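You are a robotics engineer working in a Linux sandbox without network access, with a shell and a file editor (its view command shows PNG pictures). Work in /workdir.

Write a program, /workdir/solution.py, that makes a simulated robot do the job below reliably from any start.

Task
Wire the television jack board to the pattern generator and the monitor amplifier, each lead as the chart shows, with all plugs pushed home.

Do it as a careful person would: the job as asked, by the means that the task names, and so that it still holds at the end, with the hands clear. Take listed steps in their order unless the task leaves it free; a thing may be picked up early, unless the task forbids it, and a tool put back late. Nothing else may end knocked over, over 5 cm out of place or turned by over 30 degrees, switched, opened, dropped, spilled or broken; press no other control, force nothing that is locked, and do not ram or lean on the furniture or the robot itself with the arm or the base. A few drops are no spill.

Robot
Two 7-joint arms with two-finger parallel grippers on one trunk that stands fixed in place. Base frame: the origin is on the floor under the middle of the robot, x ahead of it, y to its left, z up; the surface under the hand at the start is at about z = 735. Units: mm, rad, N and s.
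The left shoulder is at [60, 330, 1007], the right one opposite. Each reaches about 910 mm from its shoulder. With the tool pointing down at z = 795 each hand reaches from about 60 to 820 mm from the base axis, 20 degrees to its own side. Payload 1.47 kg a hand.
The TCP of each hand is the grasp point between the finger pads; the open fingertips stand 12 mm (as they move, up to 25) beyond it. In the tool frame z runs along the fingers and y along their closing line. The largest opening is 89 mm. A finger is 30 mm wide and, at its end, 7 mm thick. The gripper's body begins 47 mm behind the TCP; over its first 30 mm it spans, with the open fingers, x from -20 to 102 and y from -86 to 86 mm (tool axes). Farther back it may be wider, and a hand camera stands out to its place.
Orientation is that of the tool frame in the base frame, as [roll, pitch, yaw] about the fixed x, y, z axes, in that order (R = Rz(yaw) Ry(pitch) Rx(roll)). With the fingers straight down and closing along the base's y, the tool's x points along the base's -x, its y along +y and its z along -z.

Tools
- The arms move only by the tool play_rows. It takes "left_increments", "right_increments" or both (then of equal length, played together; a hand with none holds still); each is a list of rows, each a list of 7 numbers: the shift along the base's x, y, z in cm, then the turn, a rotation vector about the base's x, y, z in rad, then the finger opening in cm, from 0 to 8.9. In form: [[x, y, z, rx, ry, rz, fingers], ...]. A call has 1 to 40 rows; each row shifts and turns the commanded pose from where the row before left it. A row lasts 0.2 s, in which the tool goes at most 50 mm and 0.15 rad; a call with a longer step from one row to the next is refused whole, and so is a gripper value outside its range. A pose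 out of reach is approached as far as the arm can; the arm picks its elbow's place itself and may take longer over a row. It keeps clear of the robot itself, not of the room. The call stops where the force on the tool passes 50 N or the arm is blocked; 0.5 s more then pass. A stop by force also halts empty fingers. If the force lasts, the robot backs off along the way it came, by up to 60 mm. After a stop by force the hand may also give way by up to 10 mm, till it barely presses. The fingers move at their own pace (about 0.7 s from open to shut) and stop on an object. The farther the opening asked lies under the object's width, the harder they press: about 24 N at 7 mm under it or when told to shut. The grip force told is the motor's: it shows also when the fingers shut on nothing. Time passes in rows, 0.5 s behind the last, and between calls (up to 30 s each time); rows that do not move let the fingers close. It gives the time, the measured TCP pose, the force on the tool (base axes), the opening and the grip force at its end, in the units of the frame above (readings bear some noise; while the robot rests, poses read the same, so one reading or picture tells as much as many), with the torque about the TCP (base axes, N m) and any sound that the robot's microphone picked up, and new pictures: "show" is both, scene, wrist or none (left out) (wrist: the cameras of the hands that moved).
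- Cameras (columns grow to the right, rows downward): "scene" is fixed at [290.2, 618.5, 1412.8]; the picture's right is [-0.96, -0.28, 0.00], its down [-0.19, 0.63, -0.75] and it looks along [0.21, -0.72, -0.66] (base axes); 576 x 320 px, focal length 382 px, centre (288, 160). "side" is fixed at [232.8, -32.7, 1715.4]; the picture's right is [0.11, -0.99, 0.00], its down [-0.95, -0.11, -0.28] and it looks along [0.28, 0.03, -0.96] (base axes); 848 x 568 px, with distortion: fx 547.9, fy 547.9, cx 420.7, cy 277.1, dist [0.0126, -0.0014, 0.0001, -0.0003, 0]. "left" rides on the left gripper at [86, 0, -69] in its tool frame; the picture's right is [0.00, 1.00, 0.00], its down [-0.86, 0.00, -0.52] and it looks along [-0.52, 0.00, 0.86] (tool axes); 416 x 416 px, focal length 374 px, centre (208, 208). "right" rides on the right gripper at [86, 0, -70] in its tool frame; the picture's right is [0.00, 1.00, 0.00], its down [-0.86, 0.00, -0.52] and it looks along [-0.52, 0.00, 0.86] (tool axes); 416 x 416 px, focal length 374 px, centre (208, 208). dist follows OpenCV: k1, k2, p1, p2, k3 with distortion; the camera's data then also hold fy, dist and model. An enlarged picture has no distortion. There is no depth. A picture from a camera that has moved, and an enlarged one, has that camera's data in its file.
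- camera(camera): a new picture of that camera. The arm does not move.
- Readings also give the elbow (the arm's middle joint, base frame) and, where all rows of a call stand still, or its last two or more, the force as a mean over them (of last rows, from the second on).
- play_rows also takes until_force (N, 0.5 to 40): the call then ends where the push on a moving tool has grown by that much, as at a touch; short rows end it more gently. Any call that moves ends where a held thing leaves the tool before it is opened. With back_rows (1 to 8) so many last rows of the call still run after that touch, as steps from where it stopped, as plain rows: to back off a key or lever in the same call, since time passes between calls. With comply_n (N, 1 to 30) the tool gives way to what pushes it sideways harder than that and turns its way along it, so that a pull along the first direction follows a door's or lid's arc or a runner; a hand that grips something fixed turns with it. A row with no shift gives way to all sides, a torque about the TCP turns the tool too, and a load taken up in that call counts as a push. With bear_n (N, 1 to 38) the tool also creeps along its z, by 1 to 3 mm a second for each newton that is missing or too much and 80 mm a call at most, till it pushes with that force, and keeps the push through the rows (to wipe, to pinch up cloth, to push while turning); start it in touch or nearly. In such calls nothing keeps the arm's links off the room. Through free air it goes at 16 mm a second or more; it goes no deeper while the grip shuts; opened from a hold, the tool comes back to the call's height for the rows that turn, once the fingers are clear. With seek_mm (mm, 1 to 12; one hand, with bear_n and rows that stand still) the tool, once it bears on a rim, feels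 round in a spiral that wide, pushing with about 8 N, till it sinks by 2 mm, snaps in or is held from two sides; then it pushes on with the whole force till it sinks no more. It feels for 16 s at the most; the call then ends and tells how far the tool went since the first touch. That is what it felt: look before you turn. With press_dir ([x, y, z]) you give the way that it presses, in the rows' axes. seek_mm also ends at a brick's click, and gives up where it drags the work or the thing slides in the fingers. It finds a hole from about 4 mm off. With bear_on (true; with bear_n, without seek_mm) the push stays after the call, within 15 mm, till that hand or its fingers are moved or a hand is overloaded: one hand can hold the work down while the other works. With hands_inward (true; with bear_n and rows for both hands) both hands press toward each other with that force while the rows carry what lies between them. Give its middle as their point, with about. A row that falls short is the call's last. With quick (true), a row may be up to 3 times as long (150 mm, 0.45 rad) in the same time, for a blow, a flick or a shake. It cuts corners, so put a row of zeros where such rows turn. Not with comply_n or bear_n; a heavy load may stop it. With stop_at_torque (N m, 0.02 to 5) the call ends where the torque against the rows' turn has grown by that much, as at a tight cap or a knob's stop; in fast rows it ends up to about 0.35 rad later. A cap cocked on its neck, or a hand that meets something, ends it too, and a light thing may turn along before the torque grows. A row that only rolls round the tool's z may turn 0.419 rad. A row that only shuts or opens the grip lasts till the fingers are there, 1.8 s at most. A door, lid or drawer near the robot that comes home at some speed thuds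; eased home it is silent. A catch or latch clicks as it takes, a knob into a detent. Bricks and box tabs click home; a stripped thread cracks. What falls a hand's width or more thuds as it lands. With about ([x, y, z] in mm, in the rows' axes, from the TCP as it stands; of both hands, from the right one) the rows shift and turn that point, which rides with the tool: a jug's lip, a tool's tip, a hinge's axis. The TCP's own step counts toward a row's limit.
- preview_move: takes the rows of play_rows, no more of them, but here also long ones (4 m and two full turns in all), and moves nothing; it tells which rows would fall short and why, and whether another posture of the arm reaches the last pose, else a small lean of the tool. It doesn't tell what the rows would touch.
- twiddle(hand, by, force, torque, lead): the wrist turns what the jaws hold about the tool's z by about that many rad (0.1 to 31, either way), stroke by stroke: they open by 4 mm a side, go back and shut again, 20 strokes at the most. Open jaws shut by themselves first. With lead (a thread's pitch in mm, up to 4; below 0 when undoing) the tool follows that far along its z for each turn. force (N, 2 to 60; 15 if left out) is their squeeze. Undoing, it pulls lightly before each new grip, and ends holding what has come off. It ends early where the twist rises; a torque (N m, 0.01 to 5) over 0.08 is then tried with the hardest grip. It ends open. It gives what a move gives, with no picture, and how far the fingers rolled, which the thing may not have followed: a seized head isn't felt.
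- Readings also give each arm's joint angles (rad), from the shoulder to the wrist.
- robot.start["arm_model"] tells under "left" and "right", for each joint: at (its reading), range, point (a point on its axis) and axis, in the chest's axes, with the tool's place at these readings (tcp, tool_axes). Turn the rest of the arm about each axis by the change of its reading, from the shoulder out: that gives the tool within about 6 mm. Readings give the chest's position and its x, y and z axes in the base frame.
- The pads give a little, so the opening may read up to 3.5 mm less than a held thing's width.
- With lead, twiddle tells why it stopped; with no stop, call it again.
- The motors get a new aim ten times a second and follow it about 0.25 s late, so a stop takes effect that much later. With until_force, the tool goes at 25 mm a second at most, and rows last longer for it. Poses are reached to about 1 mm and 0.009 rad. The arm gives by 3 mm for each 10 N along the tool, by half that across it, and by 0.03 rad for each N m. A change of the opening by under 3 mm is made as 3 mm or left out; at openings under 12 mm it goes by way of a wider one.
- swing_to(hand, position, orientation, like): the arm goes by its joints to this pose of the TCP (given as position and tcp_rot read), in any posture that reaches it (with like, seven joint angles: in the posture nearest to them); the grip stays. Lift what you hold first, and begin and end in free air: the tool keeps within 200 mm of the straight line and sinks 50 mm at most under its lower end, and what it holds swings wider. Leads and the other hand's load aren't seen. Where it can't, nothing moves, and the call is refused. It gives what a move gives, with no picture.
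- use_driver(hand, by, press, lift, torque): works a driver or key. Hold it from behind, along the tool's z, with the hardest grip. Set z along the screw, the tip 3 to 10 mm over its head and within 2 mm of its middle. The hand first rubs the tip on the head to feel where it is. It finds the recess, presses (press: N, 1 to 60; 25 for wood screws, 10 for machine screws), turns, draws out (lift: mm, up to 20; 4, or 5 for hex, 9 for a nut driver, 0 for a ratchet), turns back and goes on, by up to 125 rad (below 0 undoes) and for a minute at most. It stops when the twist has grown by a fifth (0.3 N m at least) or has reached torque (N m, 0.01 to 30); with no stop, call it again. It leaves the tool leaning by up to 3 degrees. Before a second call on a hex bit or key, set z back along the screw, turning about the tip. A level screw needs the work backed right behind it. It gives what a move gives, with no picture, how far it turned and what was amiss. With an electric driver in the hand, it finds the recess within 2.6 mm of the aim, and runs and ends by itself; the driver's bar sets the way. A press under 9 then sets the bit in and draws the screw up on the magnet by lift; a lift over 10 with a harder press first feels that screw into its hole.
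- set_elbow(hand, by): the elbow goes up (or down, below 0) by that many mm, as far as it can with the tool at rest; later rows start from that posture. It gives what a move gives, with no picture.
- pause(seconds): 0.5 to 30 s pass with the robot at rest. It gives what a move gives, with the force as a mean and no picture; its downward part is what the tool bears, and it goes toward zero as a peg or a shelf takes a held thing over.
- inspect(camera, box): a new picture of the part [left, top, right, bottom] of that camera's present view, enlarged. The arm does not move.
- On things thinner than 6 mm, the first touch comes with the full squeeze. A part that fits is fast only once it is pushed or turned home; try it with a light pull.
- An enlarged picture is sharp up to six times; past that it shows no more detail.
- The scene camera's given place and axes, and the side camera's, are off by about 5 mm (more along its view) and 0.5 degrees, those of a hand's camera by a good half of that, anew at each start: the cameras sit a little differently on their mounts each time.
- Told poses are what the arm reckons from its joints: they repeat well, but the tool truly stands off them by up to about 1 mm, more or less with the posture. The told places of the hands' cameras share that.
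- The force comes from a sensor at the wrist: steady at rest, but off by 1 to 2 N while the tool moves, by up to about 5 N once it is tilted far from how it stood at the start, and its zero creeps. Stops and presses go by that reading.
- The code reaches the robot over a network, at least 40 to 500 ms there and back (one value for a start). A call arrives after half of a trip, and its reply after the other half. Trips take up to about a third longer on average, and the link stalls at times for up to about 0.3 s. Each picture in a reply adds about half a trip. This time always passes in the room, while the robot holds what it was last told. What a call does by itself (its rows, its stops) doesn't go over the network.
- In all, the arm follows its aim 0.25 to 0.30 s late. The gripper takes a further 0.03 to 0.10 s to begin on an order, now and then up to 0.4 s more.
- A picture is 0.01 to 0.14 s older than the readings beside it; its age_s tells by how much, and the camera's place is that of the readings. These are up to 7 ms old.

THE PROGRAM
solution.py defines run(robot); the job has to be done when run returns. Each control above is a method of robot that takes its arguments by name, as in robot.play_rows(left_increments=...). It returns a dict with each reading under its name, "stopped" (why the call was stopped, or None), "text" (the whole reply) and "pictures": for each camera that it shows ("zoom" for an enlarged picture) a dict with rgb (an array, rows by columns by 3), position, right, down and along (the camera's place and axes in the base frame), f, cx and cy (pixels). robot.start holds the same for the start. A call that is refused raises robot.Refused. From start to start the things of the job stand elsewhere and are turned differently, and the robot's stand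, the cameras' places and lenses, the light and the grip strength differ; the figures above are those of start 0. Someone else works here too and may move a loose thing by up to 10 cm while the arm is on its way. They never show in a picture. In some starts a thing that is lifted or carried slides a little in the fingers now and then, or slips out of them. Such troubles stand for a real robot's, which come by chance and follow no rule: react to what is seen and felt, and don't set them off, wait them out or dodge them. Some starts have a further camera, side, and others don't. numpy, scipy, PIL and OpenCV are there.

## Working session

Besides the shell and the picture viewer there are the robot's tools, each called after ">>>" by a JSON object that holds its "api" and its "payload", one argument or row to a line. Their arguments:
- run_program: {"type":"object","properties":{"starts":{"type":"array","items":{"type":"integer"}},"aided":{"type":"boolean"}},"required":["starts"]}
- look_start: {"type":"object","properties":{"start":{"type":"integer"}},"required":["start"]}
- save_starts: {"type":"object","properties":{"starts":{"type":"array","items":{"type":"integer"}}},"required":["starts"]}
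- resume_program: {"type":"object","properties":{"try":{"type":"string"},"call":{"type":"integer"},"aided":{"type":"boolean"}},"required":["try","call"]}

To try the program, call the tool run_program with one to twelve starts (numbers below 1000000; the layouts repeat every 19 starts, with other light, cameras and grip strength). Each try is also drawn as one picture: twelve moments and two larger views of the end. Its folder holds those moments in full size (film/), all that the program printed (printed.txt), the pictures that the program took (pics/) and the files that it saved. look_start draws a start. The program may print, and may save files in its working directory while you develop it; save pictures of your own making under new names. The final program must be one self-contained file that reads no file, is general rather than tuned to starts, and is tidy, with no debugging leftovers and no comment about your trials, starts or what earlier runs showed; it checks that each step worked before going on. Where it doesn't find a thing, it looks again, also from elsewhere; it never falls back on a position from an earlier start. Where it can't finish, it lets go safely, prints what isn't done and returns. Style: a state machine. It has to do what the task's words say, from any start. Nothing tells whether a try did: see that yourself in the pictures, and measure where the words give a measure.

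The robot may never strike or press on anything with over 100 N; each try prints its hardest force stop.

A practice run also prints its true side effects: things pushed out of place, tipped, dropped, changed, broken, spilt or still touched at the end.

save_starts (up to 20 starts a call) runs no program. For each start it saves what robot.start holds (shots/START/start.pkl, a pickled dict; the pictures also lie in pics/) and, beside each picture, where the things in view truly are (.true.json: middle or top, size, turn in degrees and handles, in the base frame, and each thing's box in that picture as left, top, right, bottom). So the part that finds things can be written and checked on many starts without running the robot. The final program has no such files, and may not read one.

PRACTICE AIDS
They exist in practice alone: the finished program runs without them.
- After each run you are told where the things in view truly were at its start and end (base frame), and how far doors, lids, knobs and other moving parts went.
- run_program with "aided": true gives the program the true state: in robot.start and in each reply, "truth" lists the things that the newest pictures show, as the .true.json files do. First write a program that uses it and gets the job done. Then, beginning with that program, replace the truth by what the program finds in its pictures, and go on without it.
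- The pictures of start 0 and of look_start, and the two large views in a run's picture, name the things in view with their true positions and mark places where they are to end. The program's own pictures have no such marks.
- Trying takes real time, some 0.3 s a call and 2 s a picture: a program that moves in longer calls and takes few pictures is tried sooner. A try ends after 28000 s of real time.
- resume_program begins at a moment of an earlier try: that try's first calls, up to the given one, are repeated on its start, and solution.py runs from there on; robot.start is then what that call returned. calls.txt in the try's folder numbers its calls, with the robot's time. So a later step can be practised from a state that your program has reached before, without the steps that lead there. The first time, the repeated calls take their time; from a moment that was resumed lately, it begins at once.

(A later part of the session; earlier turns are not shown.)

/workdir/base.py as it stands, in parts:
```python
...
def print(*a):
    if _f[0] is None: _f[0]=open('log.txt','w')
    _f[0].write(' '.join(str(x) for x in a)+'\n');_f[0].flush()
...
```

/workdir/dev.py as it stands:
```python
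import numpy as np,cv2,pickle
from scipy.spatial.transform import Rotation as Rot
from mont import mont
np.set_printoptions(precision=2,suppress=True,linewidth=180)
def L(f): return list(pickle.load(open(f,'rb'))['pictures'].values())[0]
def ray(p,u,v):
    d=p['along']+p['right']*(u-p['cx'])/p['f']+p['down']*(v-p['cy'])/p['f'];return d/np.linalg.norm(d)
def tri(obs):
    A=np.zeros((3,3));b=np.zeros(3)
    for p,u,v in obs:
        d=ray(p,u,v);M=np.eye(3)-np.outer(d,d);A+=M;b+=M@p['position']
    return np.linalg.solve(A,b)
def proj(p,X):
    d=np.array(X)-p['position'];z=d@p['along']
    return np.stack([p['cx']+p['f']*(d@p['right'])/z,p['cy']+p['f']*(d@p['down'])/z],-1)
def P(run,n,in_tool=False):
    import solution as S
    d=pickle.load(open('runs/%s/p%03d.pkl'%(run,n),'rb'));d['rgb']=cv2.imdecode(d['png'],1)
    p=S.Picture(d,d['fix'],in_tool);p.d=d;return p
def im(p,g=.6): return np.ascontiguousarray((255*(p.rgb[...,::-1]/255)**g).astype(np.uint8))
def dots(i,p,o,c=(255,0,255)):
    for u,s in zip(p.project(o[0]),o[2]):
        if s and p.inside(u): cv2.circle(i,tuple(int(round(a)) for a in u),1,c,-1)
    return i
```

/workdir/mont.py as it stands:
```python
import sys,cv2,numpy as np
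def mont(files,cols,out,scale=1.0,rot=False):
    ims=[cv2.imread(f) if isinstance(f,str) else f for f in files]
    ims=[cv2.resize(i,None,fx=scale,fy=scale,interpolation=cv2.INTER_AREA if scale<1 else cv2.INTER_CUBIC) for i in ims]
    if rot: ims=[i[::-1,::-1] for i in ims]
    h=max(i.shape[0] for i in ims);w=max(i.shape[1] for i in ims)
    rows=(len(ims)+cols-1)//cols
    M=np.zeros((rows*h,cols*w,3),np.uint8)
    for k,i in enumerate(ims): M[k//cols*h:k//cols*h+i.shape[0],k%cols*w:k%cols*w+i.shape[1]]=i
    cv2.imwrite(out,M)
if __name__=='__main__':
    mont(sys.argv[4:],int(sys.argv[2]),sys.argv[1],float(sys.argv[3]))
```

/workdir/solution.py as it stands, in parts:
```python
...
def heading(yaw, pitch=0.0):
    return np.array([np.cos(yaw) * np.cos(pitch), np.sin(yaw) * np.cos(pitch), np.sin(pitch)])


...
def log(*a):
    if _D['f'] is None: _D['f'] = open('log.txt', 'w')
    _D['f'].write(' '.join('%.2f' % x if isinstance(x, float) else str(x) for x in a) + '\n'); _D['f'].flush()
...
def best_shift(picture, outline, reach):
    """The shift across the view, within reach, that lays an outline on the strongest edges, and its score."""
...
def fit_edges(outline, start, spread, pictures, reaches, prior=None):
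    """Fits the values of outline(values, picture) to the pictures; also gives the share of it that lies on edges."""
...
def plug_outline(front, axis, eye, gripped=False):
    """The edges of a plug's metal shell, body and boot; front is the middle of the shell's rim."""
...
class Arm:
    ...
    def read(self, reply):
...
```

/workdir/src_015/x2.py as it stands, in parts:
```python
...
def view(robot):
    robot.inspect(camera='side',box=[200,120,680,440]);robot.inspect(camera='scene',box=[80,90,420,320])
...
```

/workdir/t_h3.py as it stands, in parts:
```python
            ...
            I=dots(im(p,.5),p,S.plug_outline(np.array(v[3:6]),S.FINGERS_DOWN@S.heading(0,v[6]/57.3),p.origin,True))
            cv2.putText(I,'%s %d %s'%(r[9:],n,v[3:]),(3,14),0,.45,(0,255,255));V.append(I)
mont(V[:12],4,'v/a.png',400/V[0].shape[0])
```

```bash
cd /workdir && cat > t_h4.py <<'E'
import sys,re,glob,pickle
from dev import *
import solution as S
from multiprocessing import Pool
S.log=lambda *a:None
num=lambda s:[float(x) for x in re.findall(r'-?\d+\.?\d*',s)]
def cases(pats):
    C=[]
    for pat in pats:
      for d in sorted(glob.glob('runs/%s*'%pat)):
        L=open(d+'/log.txt').read().splitlines();f0=None
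        for i,l in enumerate(L):
            if l.startswith('CHOSE'): col=l.split()[1];f0=None;k=0
            if l.startswith('held'):
                v=num(l)
                if f0 is None: f0=np.array(v[:3])
                C.append((d[5:],int(L[i-1].split()[1]),col,k,f0));k+=1
    return C
def outline(values, view):
    return S.plug_outline(values[:3], S.FINGERS_DOWN @ S.heading(0.0, values[3]), view.origin, gripped=True)
def one(c):
    p=P(c[0],c[1],True);front=c[4];R=[]
    for pitch, reach in ((0.0, 0.6), (0.0, 3.0), (-0.08, 3.0), (0.08, 3.0)):
        start = np.append(front + S.best_shift(p, outline(np.append(front, pitch), p), reach)[0], pitch)
        v,q=S.fit_edges(outline, start, [0.1, 0.1, 0.1, 0.03], [p], [1.0, 0.6, 0.4])
        R.append([*(v[:3]-front),v[3]*57.3,q])
    return R
if __name__=='__main__':
    C=cases(['013','015','022'])
    with Pool(4) as pl: R=np.array(pl.map(one,C))
    pickle.dump((C,R),open('v/h4.pkl','wb'))
    print(len(C))
    for col in S.LEADS:
      for k in range(3):
        m=np.array([c[2]==col and c[3]==k for c in C])
        if m.any(): print(col,k,m.sum(),'q',np.percentile(R[m,0,4],[0,5,50]),'dx',np.percentile(R[m,0,0],[0,5,50,95,100]),'pitch',np.percentile(R[m,0,3],[0,5,50,95,100]),'margin',np.percentile((R[m,1:,4].max(1)-R[m,0,4]),[50,95,100]))
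E
nproc; time python3 t_h4.py
```

```text
2
787
yellow 0 50 q [0.5  0.69 0.82] dx [-0.22 -0.21  0.33  0.57  0.69] pitch [-1.37  0.19  0.81  1.61  2.11] margin [0.   0.11 0.2 ]
yellow 1 50 q [0.45 0.67 0.83] dx [-0.25 -0.22  0.32  0.56  0.68] pitch [-1.14  0.34  0.83  1.64  2.08] margin [0.   0.1  0.41]
yellow 2 50 q [0.57 0.75 0.84] dx [-0.46 -0.22  0.34  0.56  0.63] pitch [-1.21  0.34  0.84  1.85  2.83] margin [0.   0.07 0.14]
white 0 44 q [0.68 0.71 0.83] dx [-0.47 -0.25  0.31  0.53  0.65] pitch [-0.4   0.14  0.67  1.28  1.78] margin [0.   0.11 0.16]
white 1 43 q [0.47 0.69 0.83] dx [-0.44 -0.25  0.33  0.53  0.67] pitch [-0.65  0.14  0.7   1.34  2.03] margin [0.   0.08 0.32]
white 2 43 q [0.43 0.5  0.83] dx [-0.35 -0.24  0.32  0.52  0.65] pitch [-0.75  0.07  0.61  1.25  1.72] margin [0.   0.28 0.37]
red 0 40 q [0.53 0.76 0.86] dx [-0.46 -0.16  0.35  0.6   0.71] pitch [-0.03  0.1   0.91  1.47  1.96] margin [0.   0.05 0.22]
red 1 40 q [0.51 0.65 0.84] dx [-0.44 -0.18  0.33  0.6   0.66] pitch [-0.07  0.2   0.97  1.6   2.85] margin [0.   0.09 0.3 ]
red 2 40 q [0.47 0.62 0.84] dx [-0.44 -0.14  0.32  0.6   0.7 ] pitch [-0.97  0.05  1.03  1.54  1.72] margin [0.   0.17 0.39]
green 0 46 q [0.39 0.43 0.8 ] dx [-0.59 -0.42  0.15  0.55  0.59] pitch [-1.14  0.23  0.94  1.58  1.72] margin [0.   0.16 0.32]
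green 1 46 q [0.51 0.57 0.84] dx [-0.49 -0.4   0.15  0.55  0.6 ] pitch [-1.45 -0.08  0.89  1.53  2.23] margin [0.   0.12 0.36]
green 2 46 q [0.47 0.52 0.84] dx [-0.48 -0.28  0.23  0.55  0.61] pitch [-0.26  0.32  0.95  1.59  2.22] margin [0.   0.27 0.32]
grey 0 41 q [0.57 0.61 0.83] dx [-0.66 -0.28  0.32  0.63  0.72] pitch [-1.36  0.37  0.87  1.52  1.76] margin [0.   0.25 0.3 ]
grey 1 41 q [0.43 0.57 0.8 ] dx [-0.66 -0.28  0.31  0.63  0.7 ] pitch [-1.35  0.05  0.82  1.55  1.61] margin [0.   0.2  0.43]
grey 2 41 q [0.5  0.58 0.8 ] dx [-0.66 -0.46  0.32  0.61  0.66] pitch [-1.22 -0.08  0.83  1.78  2.04] margin [0.   0.24 0.29]
blue 0 42 q [0.37 0.49 0.84] dx [-0.45 -0.26  0.29  0.56  0.58] pitch [-1.4   0.2   0.7   1.73  2.44] margin [0.   0.12 0.46]
blue 1 42 q [0.46 0.53 0.83] dx [-0.45 -0.35  0.28  0.55  0.56] pitch [-0.59  0.2   0.76  1.75  1.83] margin [0.   0.13 0.42]
blue 2 42 q [0.47 0.51 0.82] dx [-0.48 -0.32  0.27  0.57  0.59] pitch [-0.83 -0.09  0.68  1.71  1.85] margin [0.   0.28 0.37]
real	0m21.025s
user	0m36.500s
sys	0m4.906s
```

```bash
cd /workdir && cat > t_h5.py <<'E'
from t_h4 import *
def one(c):
    p=P(c[0],c[1],True);front=c[4];R=[]
    for dx in np.arange(-2.4,2.5,0.8):
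        start = np.append(front + [dx,0,0], 0.015)
        v,q=S.fit_edges(outline, start, [0.3, 0.2, 0.02, 0.012], [p], [0.8, 0.5, 0.4])
        R.append([*(v[:3]-front),v[3]*57.3,q])
    return R
if __name__=='__main__':
    C=cases(['013','015','022'])
    with Pool(2) as pl: R=np.array(pl.map(one,C))
    pickle.dump((C,R),open('v/h5.pkl','wb'))
    B=R[np.arange(len(R)),R[:,:,4].argmax(1)]
    for col in S.LEADS:
        m=np.array([c[2]==col for c in C])
        print(col,m.sum(),'q',np.percentile(B[m,4],[0,5,50]),'dx',np.percentile(B[m,0],[0,5,50,95,100]),'dy',np.percentile(B[m,1],[0,50,100]),'pitch',np.percentile(B[m,3],[0,5,50,95,100]))
    for i,c in enumerate(C):
        if c[3]==2 and (np.ptp(B[i-2:i+1,0])>0.4 or B[i-2:i+1,4].min()<0.66): print(c[:3],B[i-2:i+1,0],B[i-2:i+1,3],B[i-2:i+1,4])
E
time python3 t_h5.py
```

```text
yellow 150 q [0.55 0.76 0.84] dx [-1.19 -0.66  0.49  1.53  1.66] dy [-0.12 -0.    0.07] pitch [-1.02  0.13  0.86  1.67  3.3 ]
white 130 q [0.71 0.78 0.84] dx [-1.74 -0.79  0.38  1.54  2.17] dy [-0.24  0.    0.1 ] pitch [-0.67  0.02  0.75  1.46  2.37]
red 120 q [0.54 0.74 0.87] dx [-1.25 -0.68  0.59  1.67  1.8 ] dy [-0.14 -0.    0.1 ] pitch [-0.24  0.16  0.76  1.98  2.84]
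green 138 q [0.47 0.63 0.86] dx [-2.69 -1.08  0.3   1.55  1.79] dy [-0.1   0.02  0.11] pitch [-0.26  0.05  0.78  2.02  2.45]
grey 123 q [0.61 0.74 0.83] dx [-2.18 -0.99  0.58  1.73  2.99] dy [-0.28  0.01  0.15] pitch [-0.66 -0.14  0.78  2.15  2.74]
blue 126 q [0.55 0.68 0.84] dx [-1.92 -0.97  0.39  1.55  2.1 ] dy [-0.13  0.02  0.14] pitch [-0.07  0.19  0.83  2.3   2.66]
('013_start14', 67, 'grey') [-0.08  0.13 -1.01] [1.14 0.73 1.96] [0.79 0.78 0.84]
('013_start14', 117, 'white') [ 0.07  0.15 -1.08] [1.19 1.04 2.37] [0.83 0.83 0.78]
('013_start14', 167, 'grey') [0.35 0.17 0.63] [0.96 1.24 0.42] [0.92 0.8  0.83]
('013_start15', 53, 'green') [0.73 1.1  1.13] [1.   0.27 0.28] [0.86 0.86 0.91]
('013_start15', 73, 'yellow') [ 0.87 -0.71 -1.19] [0.2  1.25 3.3 ] [0.91 0.57 0.79]
('013_start16', 53, 'green') [ 0.37 -2.66 -2.69] [-0.07  2.16  2.18] [0.47 0.55 0.58]
('013_start9', 175, 'red') [-0.09 -0.26 -0.58] [-0.14  0.17  0.65] [0.82 0.79 0.78]
('015_start20', 124, 'white') [0.66 0.74 0.3 ] [0.24 0.07 0.88] [0.88 0.84 0.8 ]
('015_start21', 63, 'grey') [0.26 0.68 0.69] [1.26 0.39 0.36] [0.82 0.89 0.83]
('015_start31', 97, 'white') [0.27 0.77 0.71] [ 0.6  -0.21 -0.12] [0.78 0.84 0.86]
('015_start31', 151, 'red') [1.68 1.2  1.75] [-0.05  0.74 -0.24] [0.82 0.82 0.84]
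('015_start32', 63, 'grey') [1.18 1.18 1.59] [0.98 1.02 0.24] [0.88 0.78 0.78]
('015_start32', 97, 'white') [0.4  0.89 0.93] [1.04 0.32 0.23] [0.79 0.89 0.84]
('015_start35', 101, 'white') [1.42 0.96 1.21] [0.05 0.86 0.35] [0.96 0.84 0.84]
('022_start38', 73, 'grey') [1.53 1.21 1.11] [0.44 1.04 1.2 ] [0.88 0.86 0.83]
('022_start38', 131, 'green') [1.71 1.68 1.72] [ 0.01  0.07 -0.01] [0.61 0.7  0.59]
('022_start38', 161, 'red') [ 0.88 -0.39 -0.39] [0.51 2.25 2.29] [0.88 0.78 0.82]
('022_start38', 185, 'red') [ 1.04 -0.27 -0.21] [0.94 2.84 2.66] [0.87 0.75 0.68]
('022_start40', 64, 'grey') [1.72 0.39 1.79] [0.39 1.96 0.55] [0.66 0.74 0.67]
('022_start40', 166, 'grey') [0.55 2.16 0.58] [1.06 0.56 1.09] [0.61 0.76 0.78]
('022_start40', 176, 'red') [1.04 1.04 1.24] [0.71 0.72 0.33] [0.54 0.59 0.62]
('022_start50', 57, 'green') [1.11 1.55 1.22] [1.81 0.21 0.86] [0.54 0.63 0.63]
('022_start50', 189, 'yellow') [1.12 1.17 1.15] [0.85 1.3  0.65] [0.63 0.62 0.55]
('022_start50', 232, 'white') [1.46 1.1  1.03] [-0.07  0.65  0.81] [0.87 0.86 0.8 ]
('022_start50', 270, 'blue') [1.56 1.33 1.72] [1.15 1.12 0.5 ] [0.55 0.63 0.61]
('022_start50', 280, 'blue') [ 1.5  -0.85  0.94] [0.59 1.13 1.2 ] [0.57 0.67 0.61]
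('022_start54', 115, 'white') [0.3  1.92 2.17] [ 0.38 -0.18 -0.67] [0.84 0.8  0.84]
('022_start54', 135, 'blue') [0.56 0.76 0.98] [ 0.67  0.35 -0.02] [0.95 0.84 0.8 ]
('022_start54', 145, 'blue') [ 0.58 -0.87 -0.91] [0.48 2.36 2.49] [0.92 0.86 0.78]
('022_start54', 179, 'red') [1.49 1.23 1.64] [0.56 1.06 0.26] [0.93 0.88 0.87]
('022_start55', 135, 'red') [1.26 1.49 1.09] [ 0.2  -0.13  0.76] [0.92 0.92 0.83]
('022_start55', 155, 'blue') [1.58 1.18 1.26] [0.23 1.03 0.88] [0.91 0.89 0.83]
('022_start55', 169, 'grey') [1.55 1.16 1.6 ] [0.39 1.09 0.27] [0.89 0.83 0.83]
real	0m16.630s
user	0m31.976s
sys	0m0.849s
```

```bash
cd /workdir && cat > t_h6.py <<'E'
from t_h4 import *
C,R=pickle.load(open('v/h5.pkl','rb'))
B=R[np.arange(len(R)),R[:,:,4].argmax(1)]
V=[]
for r,n in [('022_start54',113),('022_start54',115),('022_start54',143),('022_start54',145),('022_start50',55),('022_start50',279)]:
    i=[k for k,c in enumerate(C) if c[:2]==(r,n)][0]
    p=P(r,n,True);I=dots(im(p,.5),p,outline(np.append(C[i][4]+B[i,:3],B[i,3]/57.3),p))
    cv2.putText(I,'%s %d %s'%(r[9:],n,B[i]),(3,14),0,.45,(0,255,255));V.append(I)
mont(V,3,'v/a.png',600/V[0].shape[0]);print(V[0].shape)
E
python3 t_h6.py
```

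```text
(416, 416, 3)
```

View /workdir/v/a.png

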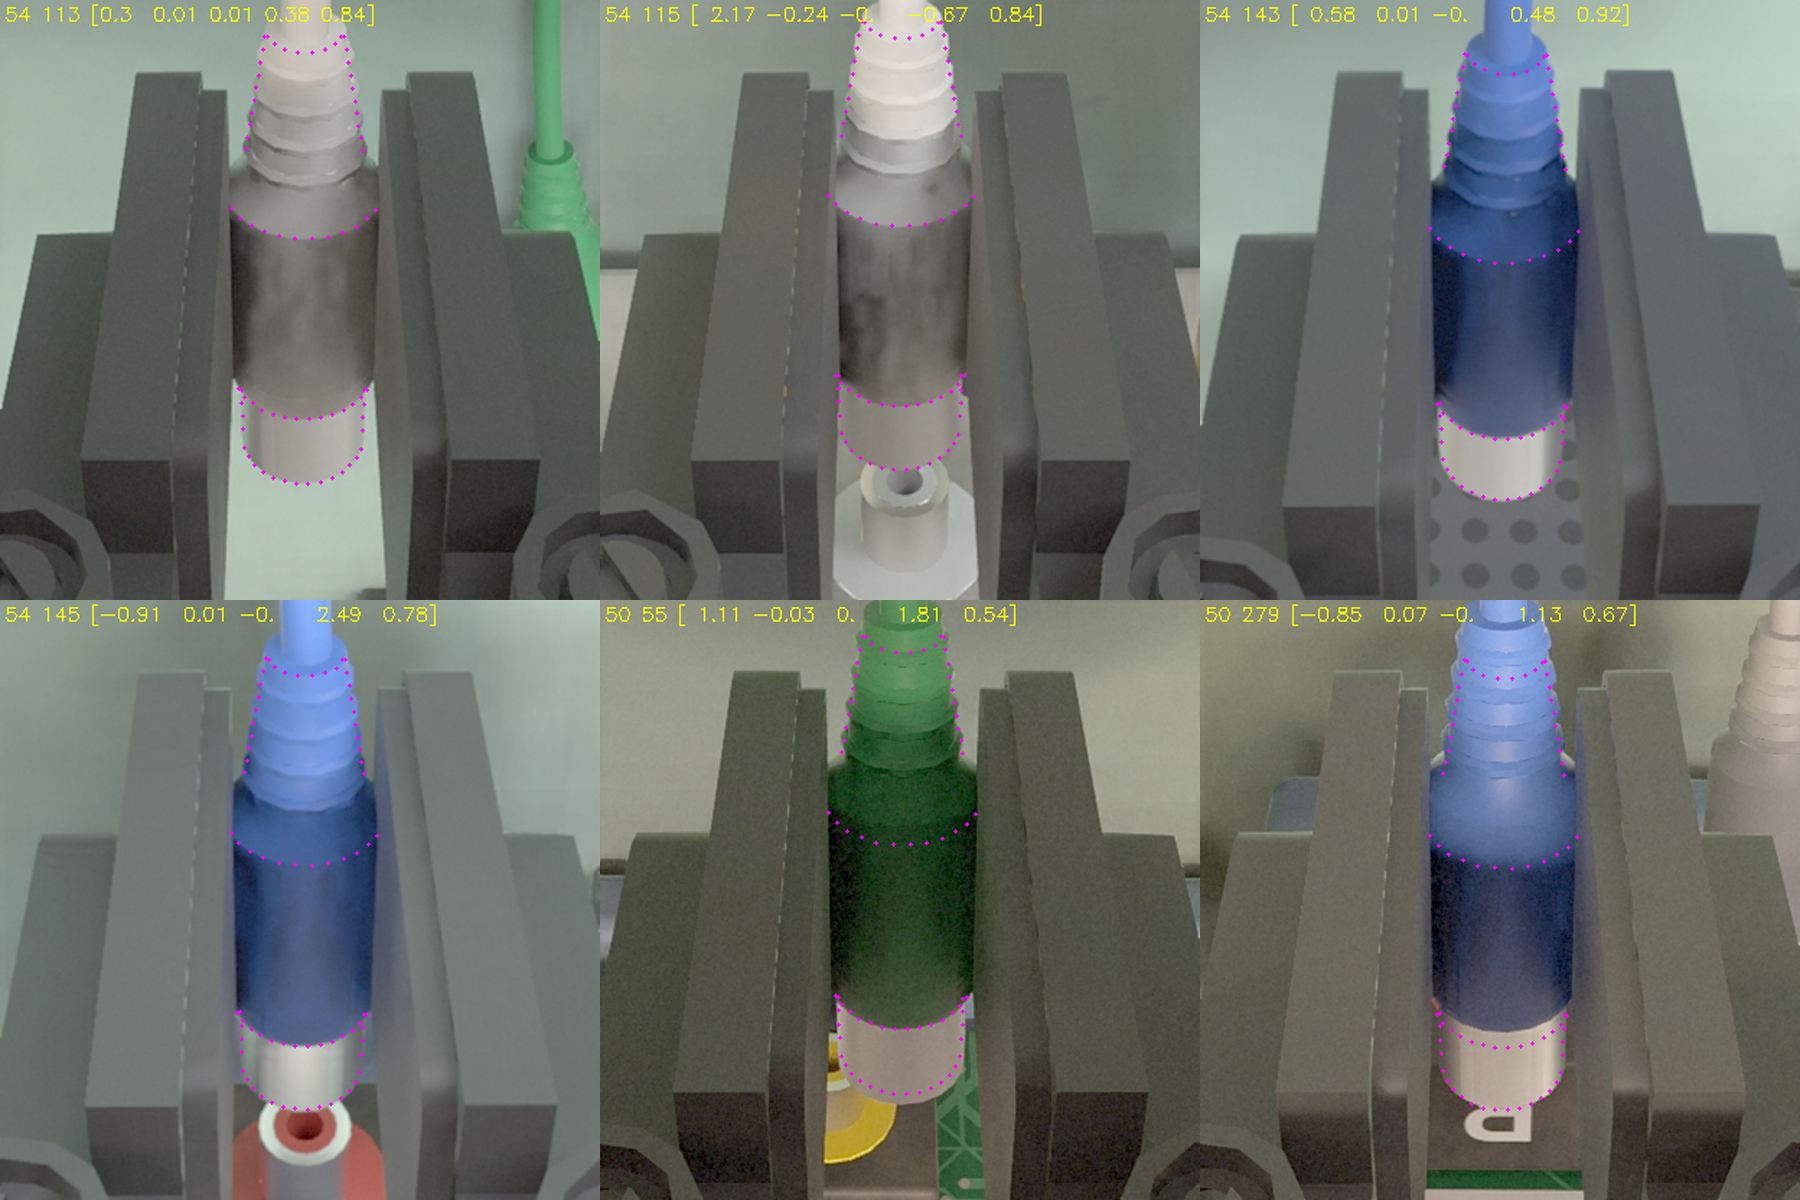

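```bash
cd /workdir && grep -n "calib\|^held\|CHOSE" runs/022_start50/log.txt | cut -c1-120 | grep -B1 "held\|calib" | grep -v "^--" ; cat > t_h6.py <<'E'
from t_h4 import *
C,R=pickle.load(open('v/h5.pkl','rb'))
B=R[np.arange(len(R)),R[:,:,4].argmax(1)]
V=[]
for i,c in enumerate(C):
  if c[0]=='022_start50' and c[3]==0:
    r,n=c[:2]
    p=P(r,n,True);I=im(p,.5)[:,130:290].copy()
    cv2.putText(I,'%d'%(n),(3,14),0,.45,(0,255,255));V.append(I)
mont(V,7,'v/a.png',600/V[0].shape[0]);print(V[0].shape)
E
python3 t_h6.py
```

```text
14:== calibrate
23:calib left [-0.29  0.37  5.77 -2.01 -4.23 -2.06] 0.94
32:calib right [-1.23  0.08  3.09 -2.81  1.81 -0.42] 0.96
131:CHOSE green [ 574.56 -102.47  752.44] ('AV OUT', 'VIDEO') [617.12 -93.01 746.64] right (24.0, False) 0.00 ['left', '
160:held [-24.08  -0.    19.77] -> [-22.36  -0.01  20.81] -5.11 0.47
164:held [-22.36  -0.01  20.81] -> [-23.95  -0.23  19.79] 6.80 0.67
167:held [-23.95  -0.23  19.79] -> [-23.07   0.    20.33] -0.42 0.67
846:CHOSE green [574.72 -97.21 752.27] ('AV OUT', 'VIDEO') [622.53 -92.34 746.47] right (24.0, False) 0.00 ['right']
875:held [-24.1   -0.    19.47] -> [-24.34  -0.    19.24] 1.60 0.83
879:held [-24.34  -0.    19.24] -> [-24.25   0.01  19.2 ] 1.47 0.78
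882:held [-24.25   0.01  19.2 ] -> [-24.15   0.03  19.16] 1.36 0.83
922:CHOSE yellow [575.72 112.79 752.27] ('GENERATOR', 'VIDEO') [619.98 153.65 746.47] left (24.0, False) 0.00 ['left']
951:held [-23.7   -0.    19.32] -> [-23.95  -0.03  19.09] 4.28 0.59
955:held [-23.95  -0.03  19.09] -> [-22.06   0.    20.23] -5.09 0.55
958:held [-22.06   0.    20.23] -> [-23.68  -0.    19.14] 7.09 0.68
978:CHOSE grey [573.22 -38.21 752.27] ('AV OUT', 'L') [ 622.82 -120.33  746.47] right (24.0, False) 0.00 ['right']
1007:held [-23.97  -0.    19.1 ] -> [-23.14  -0.    19.55] 0.22 0.88
1011:held [-23.14  -0.    19.55] -> [-23.16   0.05  19.52] 0.32 0.82
1014:held [-23.16   0.05  19.52] -> [-23.18  -0.    19.5 ] 0.41 0.82
1050:CHOSE yellow [576.22 111.29 752.27] ('GENERATOR', 'VIDEO') [619.98 153.65 746.47] left (24.0, False) 0.00 ['left']
1079:held [-23.87   0.    19.11] -> [-23.77   0.09  19.07] 0.93 0.84
1083:held [-23.77   0.09  19.07] -> [-23.68   0.05  19.03] 0.86 0.84
1086:held [-23.68   0.05  19.03] -> [-23.59   0.04  18.98] 0.80 0.82
1162:CHOSE yellow [573.72  68.79 752.27] ('AV IN', 'VIDEO') [621.51   5.88 746.47] left (24.0, False) 0.00 ['right', 'le
1192:held [-23.9    0.    19.36] -> [-23.38   0.02  19.68] 0.58 0.87
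1196:held [-23.38   0.02  19.68] -> [-23.26   0.03  19.71] 0.26 0.87
1199:held [-23.26   0.03  19.71] -> [-23.28   0.01  19.66] 0.36 0.80
1237:CHOSE white [ 574.22 -210.21  752.27] ('AV IN', 'L') [621.8  -22.12 746.47] right (24.0, False) 0.00 ['left', 'righ
1266:held [-24.55   0.    19.14] -> [-24.07   0.01  19.54] 0.99 0.84
1270:held [-24.07   0.01  19.54] -> [-23.93   0.02  19.59] 0.65 0.78
1273:held [-23.93   0.02  19.59] -> [-24.31   0.02  19.49] 1.68 0.80
1394:CHOSE green [ 575.22 -175.21  752.27] ('MONITOR', 'VIDEO') [ 624.63 -294.5   746.47] right (24.0, False) 0.00 ['rig
1423:held [-23.91  -0.    19.33] -> [-23.33   0.03  19.73] 0.72 0.84
1427:held [-23.33   0.03  19.73] -> [-23.19   0.04  19.79] 0.37 0.86
1430:held [-23.19   0.04  19.79] -> [-23.18   0.04  19.79] 0.45 0.87
1468:CHOSE white [578.22  47.79 752.27] ('GENERATOR', 'L') [620.31 121.66 746.47] left (24.0, False) 0.00 ['left']
1497:held [-23.46  -0.    19.36] -> [-24.33   0.01  18.81] 0.50 0.82
1501:held [-24.33   0.01  18.81] -> [-24.22   0.02  18.81] 0.22 0.75
1504:held [-24.22   0.02  18.81] -> [-24.23   0.03  18.79] 0.29 0.74
1540:CHOSE blue [ 574.72 -317.21  752.27] ('MONITOR', 'R') [ 624.3  -262.5   746.47] right (24.0, False) 0.00 ['right']
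1569:held [-23.95   0.    19.48] -> [-22.06  -0.09  20.62] -5.07 0.55
1573:held [-22.06  -0.09  20.62] -> [-22.03  -0.13  20.67] -5.87 0.68
1576:held [-22.03  -0.13  20.67] -> [-22.91  -0.16  20.12] 0.55 0.59
1610:CHOSE blue [ 574.72 -362.21  752.27] ('AV OUT', 'R') [ 623.11 -148.33  746.47] right (24.0, False) 0.00 ['right']
1639:held [-23.8    0.    19.49] -> [-23.9    0.04  19.32] 6.95 0.61
1646:held [-23.9    0.04  19.32] -> [-23.01   0.17  19.87] -0.16 0.63
1649:held [-23.01   0.17  19.87] -> [-22.99  -0.04  19.91] -0.30 0.54
1693:CHOSE red [575.72 177.79 752.27] ('GENERATOR', 'R') [620.64  89.66 746.47] left (24.0, False) 0.00 ['left']
1722:held [-23.86   0.    19.12] -> [-23.38  -0.01  19.52] 0.58 0.84
1726:held [-23.38  -0.01  19.52] -> [-23.22  -0.03  19.6 ] 0.12 0.89
1729:held [-23.22  -0.03  19.6 ] -> [-23.22  -0.01  19.6 ] 0.15 0.88
1779:CHOSE grey [584.72 -41.21 752.27] ('MONITOR', 'L') [ 623.97 -230.5   746.47] right (24.0, False) 0.00 ['right']
1809:held [-24.45   0.    19.24] -> [-24.04   0.03  19.55] 1.02 0.75
1816:held [-24.04   0.03  19.55] -> [-23.91   0.02  19.61] 0.43 0.86
1819:held [-23.91   0.02  19.61] -> [-23.91   0.04  19.6 ] 0.50 0.84
1855:CHOSE red [576.72 221.79 752.27] ('AV IN', 'R') [622.09 -50.12 746.47] left (24.0, False) 0.00 ['right', 'left']
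1884:held [-23.7   -0.    19.41] -> [-23.22  -0.03  19.67] 0.43 0.88
1891:held [-23.22  -0.03  19.67] -> [-23.24  -0.03  19.63] 0.56 0.84
1894:held [-23.24  -0.03  19.63] -> [-23.1   -0.01  19.67] 0.22 0.84
(416, 160, 3)
```

View /workdir/v/a.png

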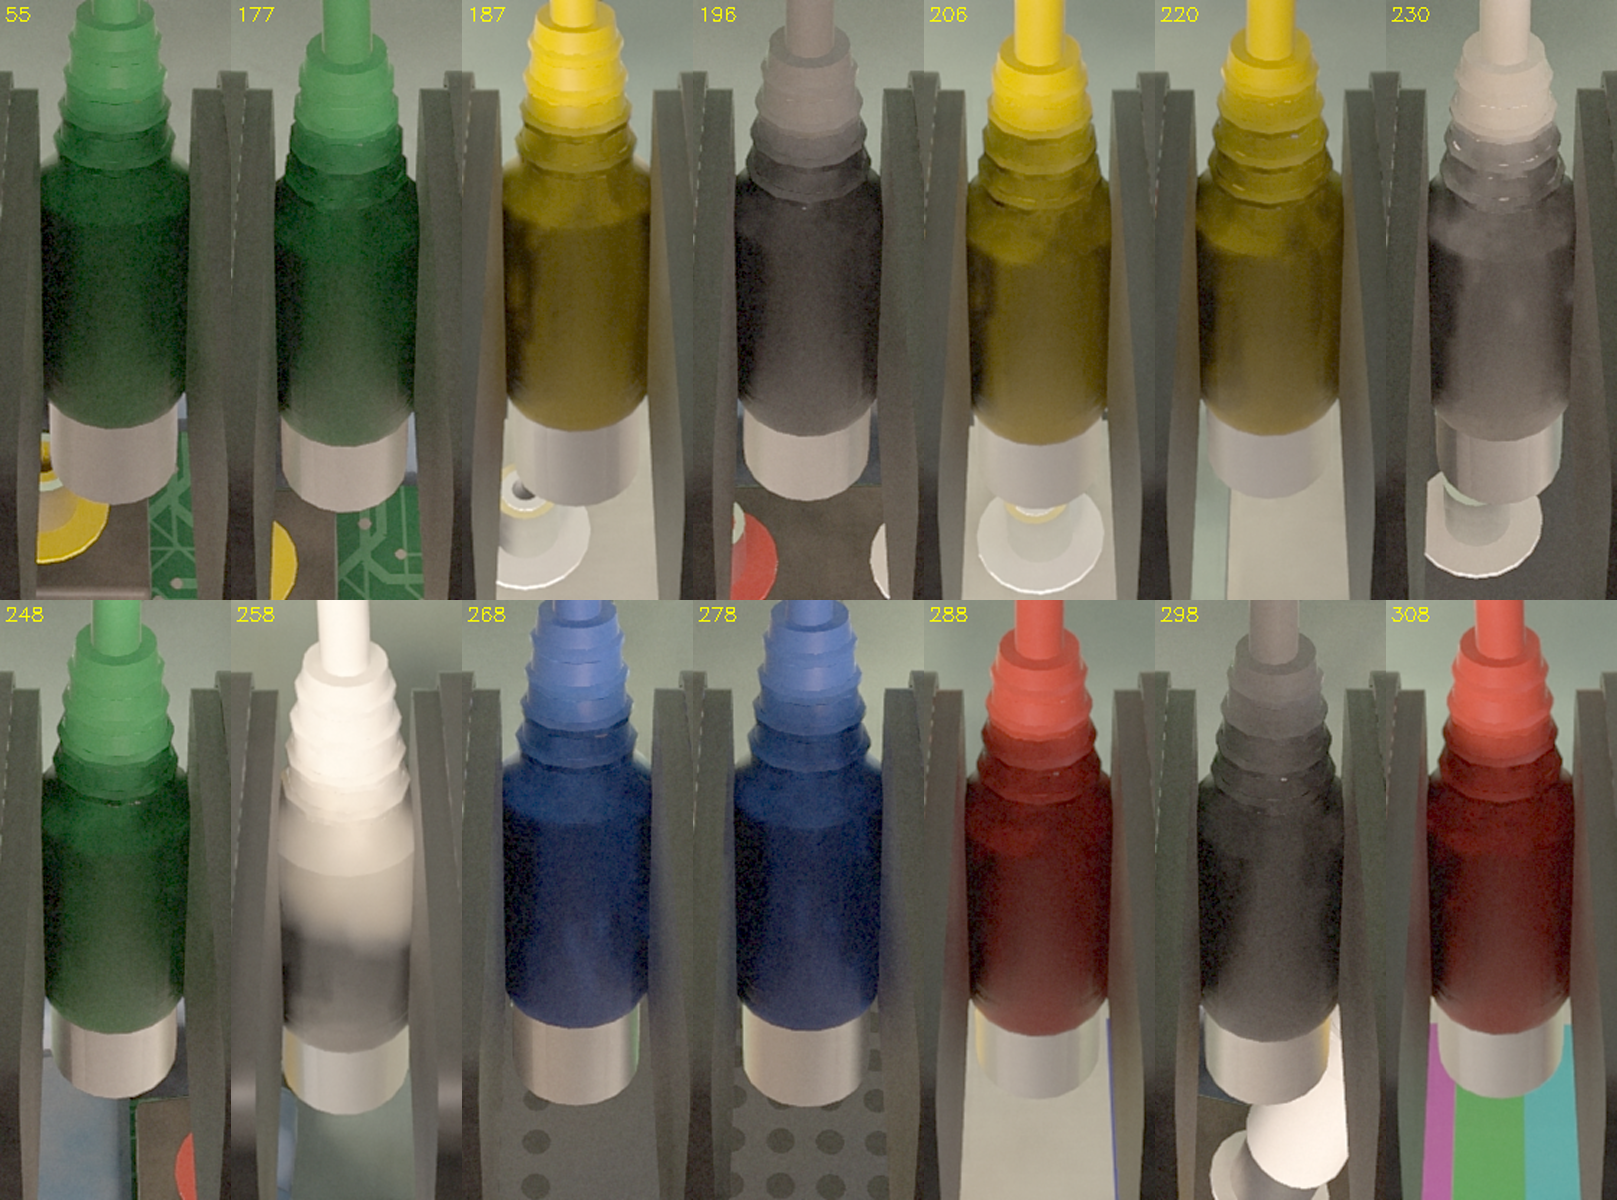

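```bash
cd /workdir && cat > t_h7.py <<'E'
from t_h4 import *
def one(c):
    p=P(c[0],c[1],True);front=c[4];R=[]
    for pitch in np.arange(-0.2,0.31,0.05):
        start = np.append(front + S.best_shift(p, outline(np.append(front, pitch), p), 4.0)[0], pitch)
        v,q=S.fit_edges(outline, start, [0.1, 0.1, 0.1, 0.02], [p], [0.8, 0.5, 0.4])
        R.append([*(v[:3]-front),v[3]*57.3,q])
    return R
if __name__=='__main__':
    C=cases(['013','015','022'])
    with Pool(2) as pl: R=np.array(pl.map(one,C))
    pickle.dump((C,R),open('v/h7.pkl','wb'))
    B=R[np.arange(len(R)),R[:,:,4].argmax(1)]
    print(np.percentile(B,[0,1,5,50,95,99,100],axis=0))
    for i,c in enumerate(C):
        if c[3]==2 and (np.ptp(B[i-2:i+1,0])>0.5 or B[i-2:i+1,4].min()<0.66 or abs(B[i-2:i+1,3]-.8).max()>2): print(c[:3],B[i-2:i+1,0],B[i-2:i+1,2],B[i-2:i+1,3],B[i-2:i+1,4])
E
time python3 t_h7.py; for r in 50 40 38; do grep -h "^touch" runs/022_start$r/log.txt | tr -s ' ' | tr '\n' ';'; echo; done
```

```text
[[-1.74 -0.27 -1.09 -2.48  0.67]
 [-0.99 -0.14 -0.67 -0.36  0.73]
 [-0.6  -0.05 -0.38  0.17  0.76]
 [ 0.28  0.01  0.14  0.69  0.84]
 [ 0.97  0.08  0.54  2.52  0.91]
 [ 1.18  0.14  0.69  9.37  0.93]
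 [ 1.85  0.22  1.06  9.96  0.95]]
('013_start10', 115, 'white') [-0.58 -0.12 -0.71] [-0.27 -0.2  -0.31] [2.02 1.02 2.31] [0.8  0.8  0.82]
('013_start14', 67, 'grey') [ 0.1  -0.23 -0.81] [-0.02 -0.05 -0.47] [0.83 1.56 2.7 ] [0.78 0.75 0.87]
('013_start14', 117, 'white') [ 0.25  0.26 -0.77] [ 0.07  0.07 -0.39] [0.73 0.7  2.54] [0.82 0.83 0.8 ]
('013_start15', 73, 'yellow') [ 0.47 -0.71 -0.93] [ 0.23 -0.48 -0.48] [0.5  3.39 3.89] [0.87 0.79 0.83]
('013_start16', 53, 'green') [-1.74 -1.73 -1.72] [-1.09 -1.07 -1.06] [3.22 3.05 2.98] [0.67 0.72 0.74]
('015_start31', 261, 'yellow') [0.42 0.64 0.78] [0.32 0.34 0.39] [-1.33 -1.74 -2.1 ] [0.83 0.82 0.8 ]
('015_start36', 64, 'grey') [1.17 1.18 1.16] [0.67 0.68 0.66] [-2.46 -2.48 -2.39] [0.82 0.8  0.79]
('015_start36', 116, 'white') [-0.45 -0.65 -0.35] [-0.22 -0.37 -0.21] [1.41 4.26 1.29] [0.82 0.76 0.78]
('022_start38', 131, 'green') [-0.26 -0.25 -0.49] [-0.27 -0.26 -0.29] [8.19 8.2  8.8 ] [0.83 0.92 0.84]
('022_start38', 161, 'red') [ 0.48 -0.3  -0.3 ] [ 0.24 -0.16 -0.16] [0.77 2.48 2.48] [0.87 0.8  0.8 ]
('022_start38', 185, 'red') [ 0.69 -0.35 -0.21] [ 0.4  -0.24 -0.19] [0.79 3.51 3.1 ] [0.87 0.86 0.82]
('022_start40', 64, 'grey') [-0.19 -0.41  0.04] [-0.14 -0.15 -0.1 ] [8.5  9.08 7.8 ] [0.89 0.92 0.89]
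('022_start40', 166, 'grey') [-0.25 -0.23 -0.03] [-0.05 -0.03 -0.02] [9.45 9.4  8.82] [0.89 0.89 0.89]
('022_start40', 176, 'red') [-0.8  -0.59 -0.8 ] [-0.44 -0.44 -0.44] [9.89 9.37 9.91] [0.84 0.82 0.89]
('022_start50', 57, 'green') [-0.26 -0.4  -0.77] [-0.28 -0.3  -0.38] [8.19 8.62 9.74] [0.84 0.91 0.82]
('022_start50', 189, 'yellow') [-0.56 -0.56 -0.56] [-0.4  -0.41 -0.4 ] [8.81 8.92 8.79] [0.89 0.8  0.88]
('022_start50', 270, 'blue') [-0.38 -0.37 -0.59] [-0.29 -0.27 -0.24] [9.36 9.23 9.68] [0.87 0.84 0.88]
('022_start50', 280, 'blue') [-0.55 -0.85 -0.72] [-0.38 -0.52 -0.5 ] [8.67 9.96 9.49] [0.86 0.84 0.82]
('022_start54', 115, 'white') [0.3  1.22 1.24] [0.14 0.75 0.77] [ 0.12 -0.27 -0.35] [0.83 0.79 0.83]
('022_start54', 145, 'blue') [ 0.34 -0.65 -0.64] [ 0.19 -0.36 -0.35] [0.51 2.67 2.7 ] [0.92 0.86 0.82]
touch 0.26 aside [ 0.03 18. 0. ];touch 0.26 aside [-0.22 21. 0. ];touch 0.45 aside [-0.16 15. 0. ];touch 0.62 aside [-0.19 18. 0. ];touch 0.44 aside [-0. 0. 0.];touch -0.02 aside [-0.16 15. 0. ];touch 0.15 aside [-0.16 15. 0. ];touch -0.31 aside [-0.16 15. 0. ];touch 0.50 aside [-0.16 15. 0. ];touch -0.24 aside [-0.16 15. 0. ];touch 0.01 aside [-0.19 18. 0. ];touch 0.11 aside [-0.16 15. 0. ];touch 0.10 aside [-0. 0. 0.];touch 0.27 aside [-0.16 15. 0. ];touch 1.65 aside [-0. 0. 0.];touch 0.08 aside [-0.16 15. 0. ];touch 0.22 aside [ 0.19 -18. -0. ];touch 0.20 aside [-0.22 21. 0. ];touch 3.28 aside [-0.19 18. 0. ];touch -0.00 aside [-0.22 21. 0. ];touch -0.95 aside [ 0.16 -15. -0. ];touch 0.08 aside [ 0.06 -6. -0. ];touch 0.38 aside [ 0.16 -15. -0. ];touch 0.06 aside [-0.03 3. 0. ];touch 0.18 aside [ 0.09 -9. -0. ];touch 0.14 aside [-0. 0. 0.];
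touch 0.81 aside [-0.02 18. 0. ];touch 0.38 aside [-0. 0. 0.];touch 0.50 aside [-0.02 24. 0. ];touch 0.33 aside [-0. 0. 0.];touch 0.39 aside [ 0.02 -24. -0. ];touch 0.56 aside [-0.02 24. 0. ];touch 0.74 aside [ 0.02 -24. -0. ];touch 0.44 aside [-0.02 21. 0. ];touch 0.66 aside [ 0.02 -24. -0. ];touch 0.13 aside [ 0.02 -24. -0. ];touch 0.52 aside [ 0.01 -9. -0. ];touch 0.55 aside [ 0.02 -18. -0. ];touch 0.64 aside [-0. 3. 0.];touch 0.61 aside [ 0.01 -6. -0. ];touch 0.62 aside [-0. 0. 0.];
touch 0.30 aside [ 0.04 18. 0. ];touch 0.18 aside [0. 0. 0.];touch 0.38 aside [ 0.05 24. 0. ];touch 0.54 aside [0. 0. 0.];touch 0.27 aside [ 0.04 18. 0. ];touch 0.22 aside [ 0.05 24. 0. ];touch 0.05 aside [ 0.05 24. 0. ];touch 0.36 aside [ -0.05 -24. -0. ];touch 0.25 aside [ -0.05 -24. -0. ];touch -0.04 aside [-0.02 -9. -0. ];touch -0.65 aside [ -0.03 -15. -0. ];touch 0.21 aside [0.01 3. 0. ];touch 0.31 aside [-0.01 -6. -0. ];touch -0.05 aside [0. 0. 0.];touch 0.37 aside [ 0.03 15. 0. ];
real	1m11.532s
user	2m2.003s
sys	0m18.684s
```

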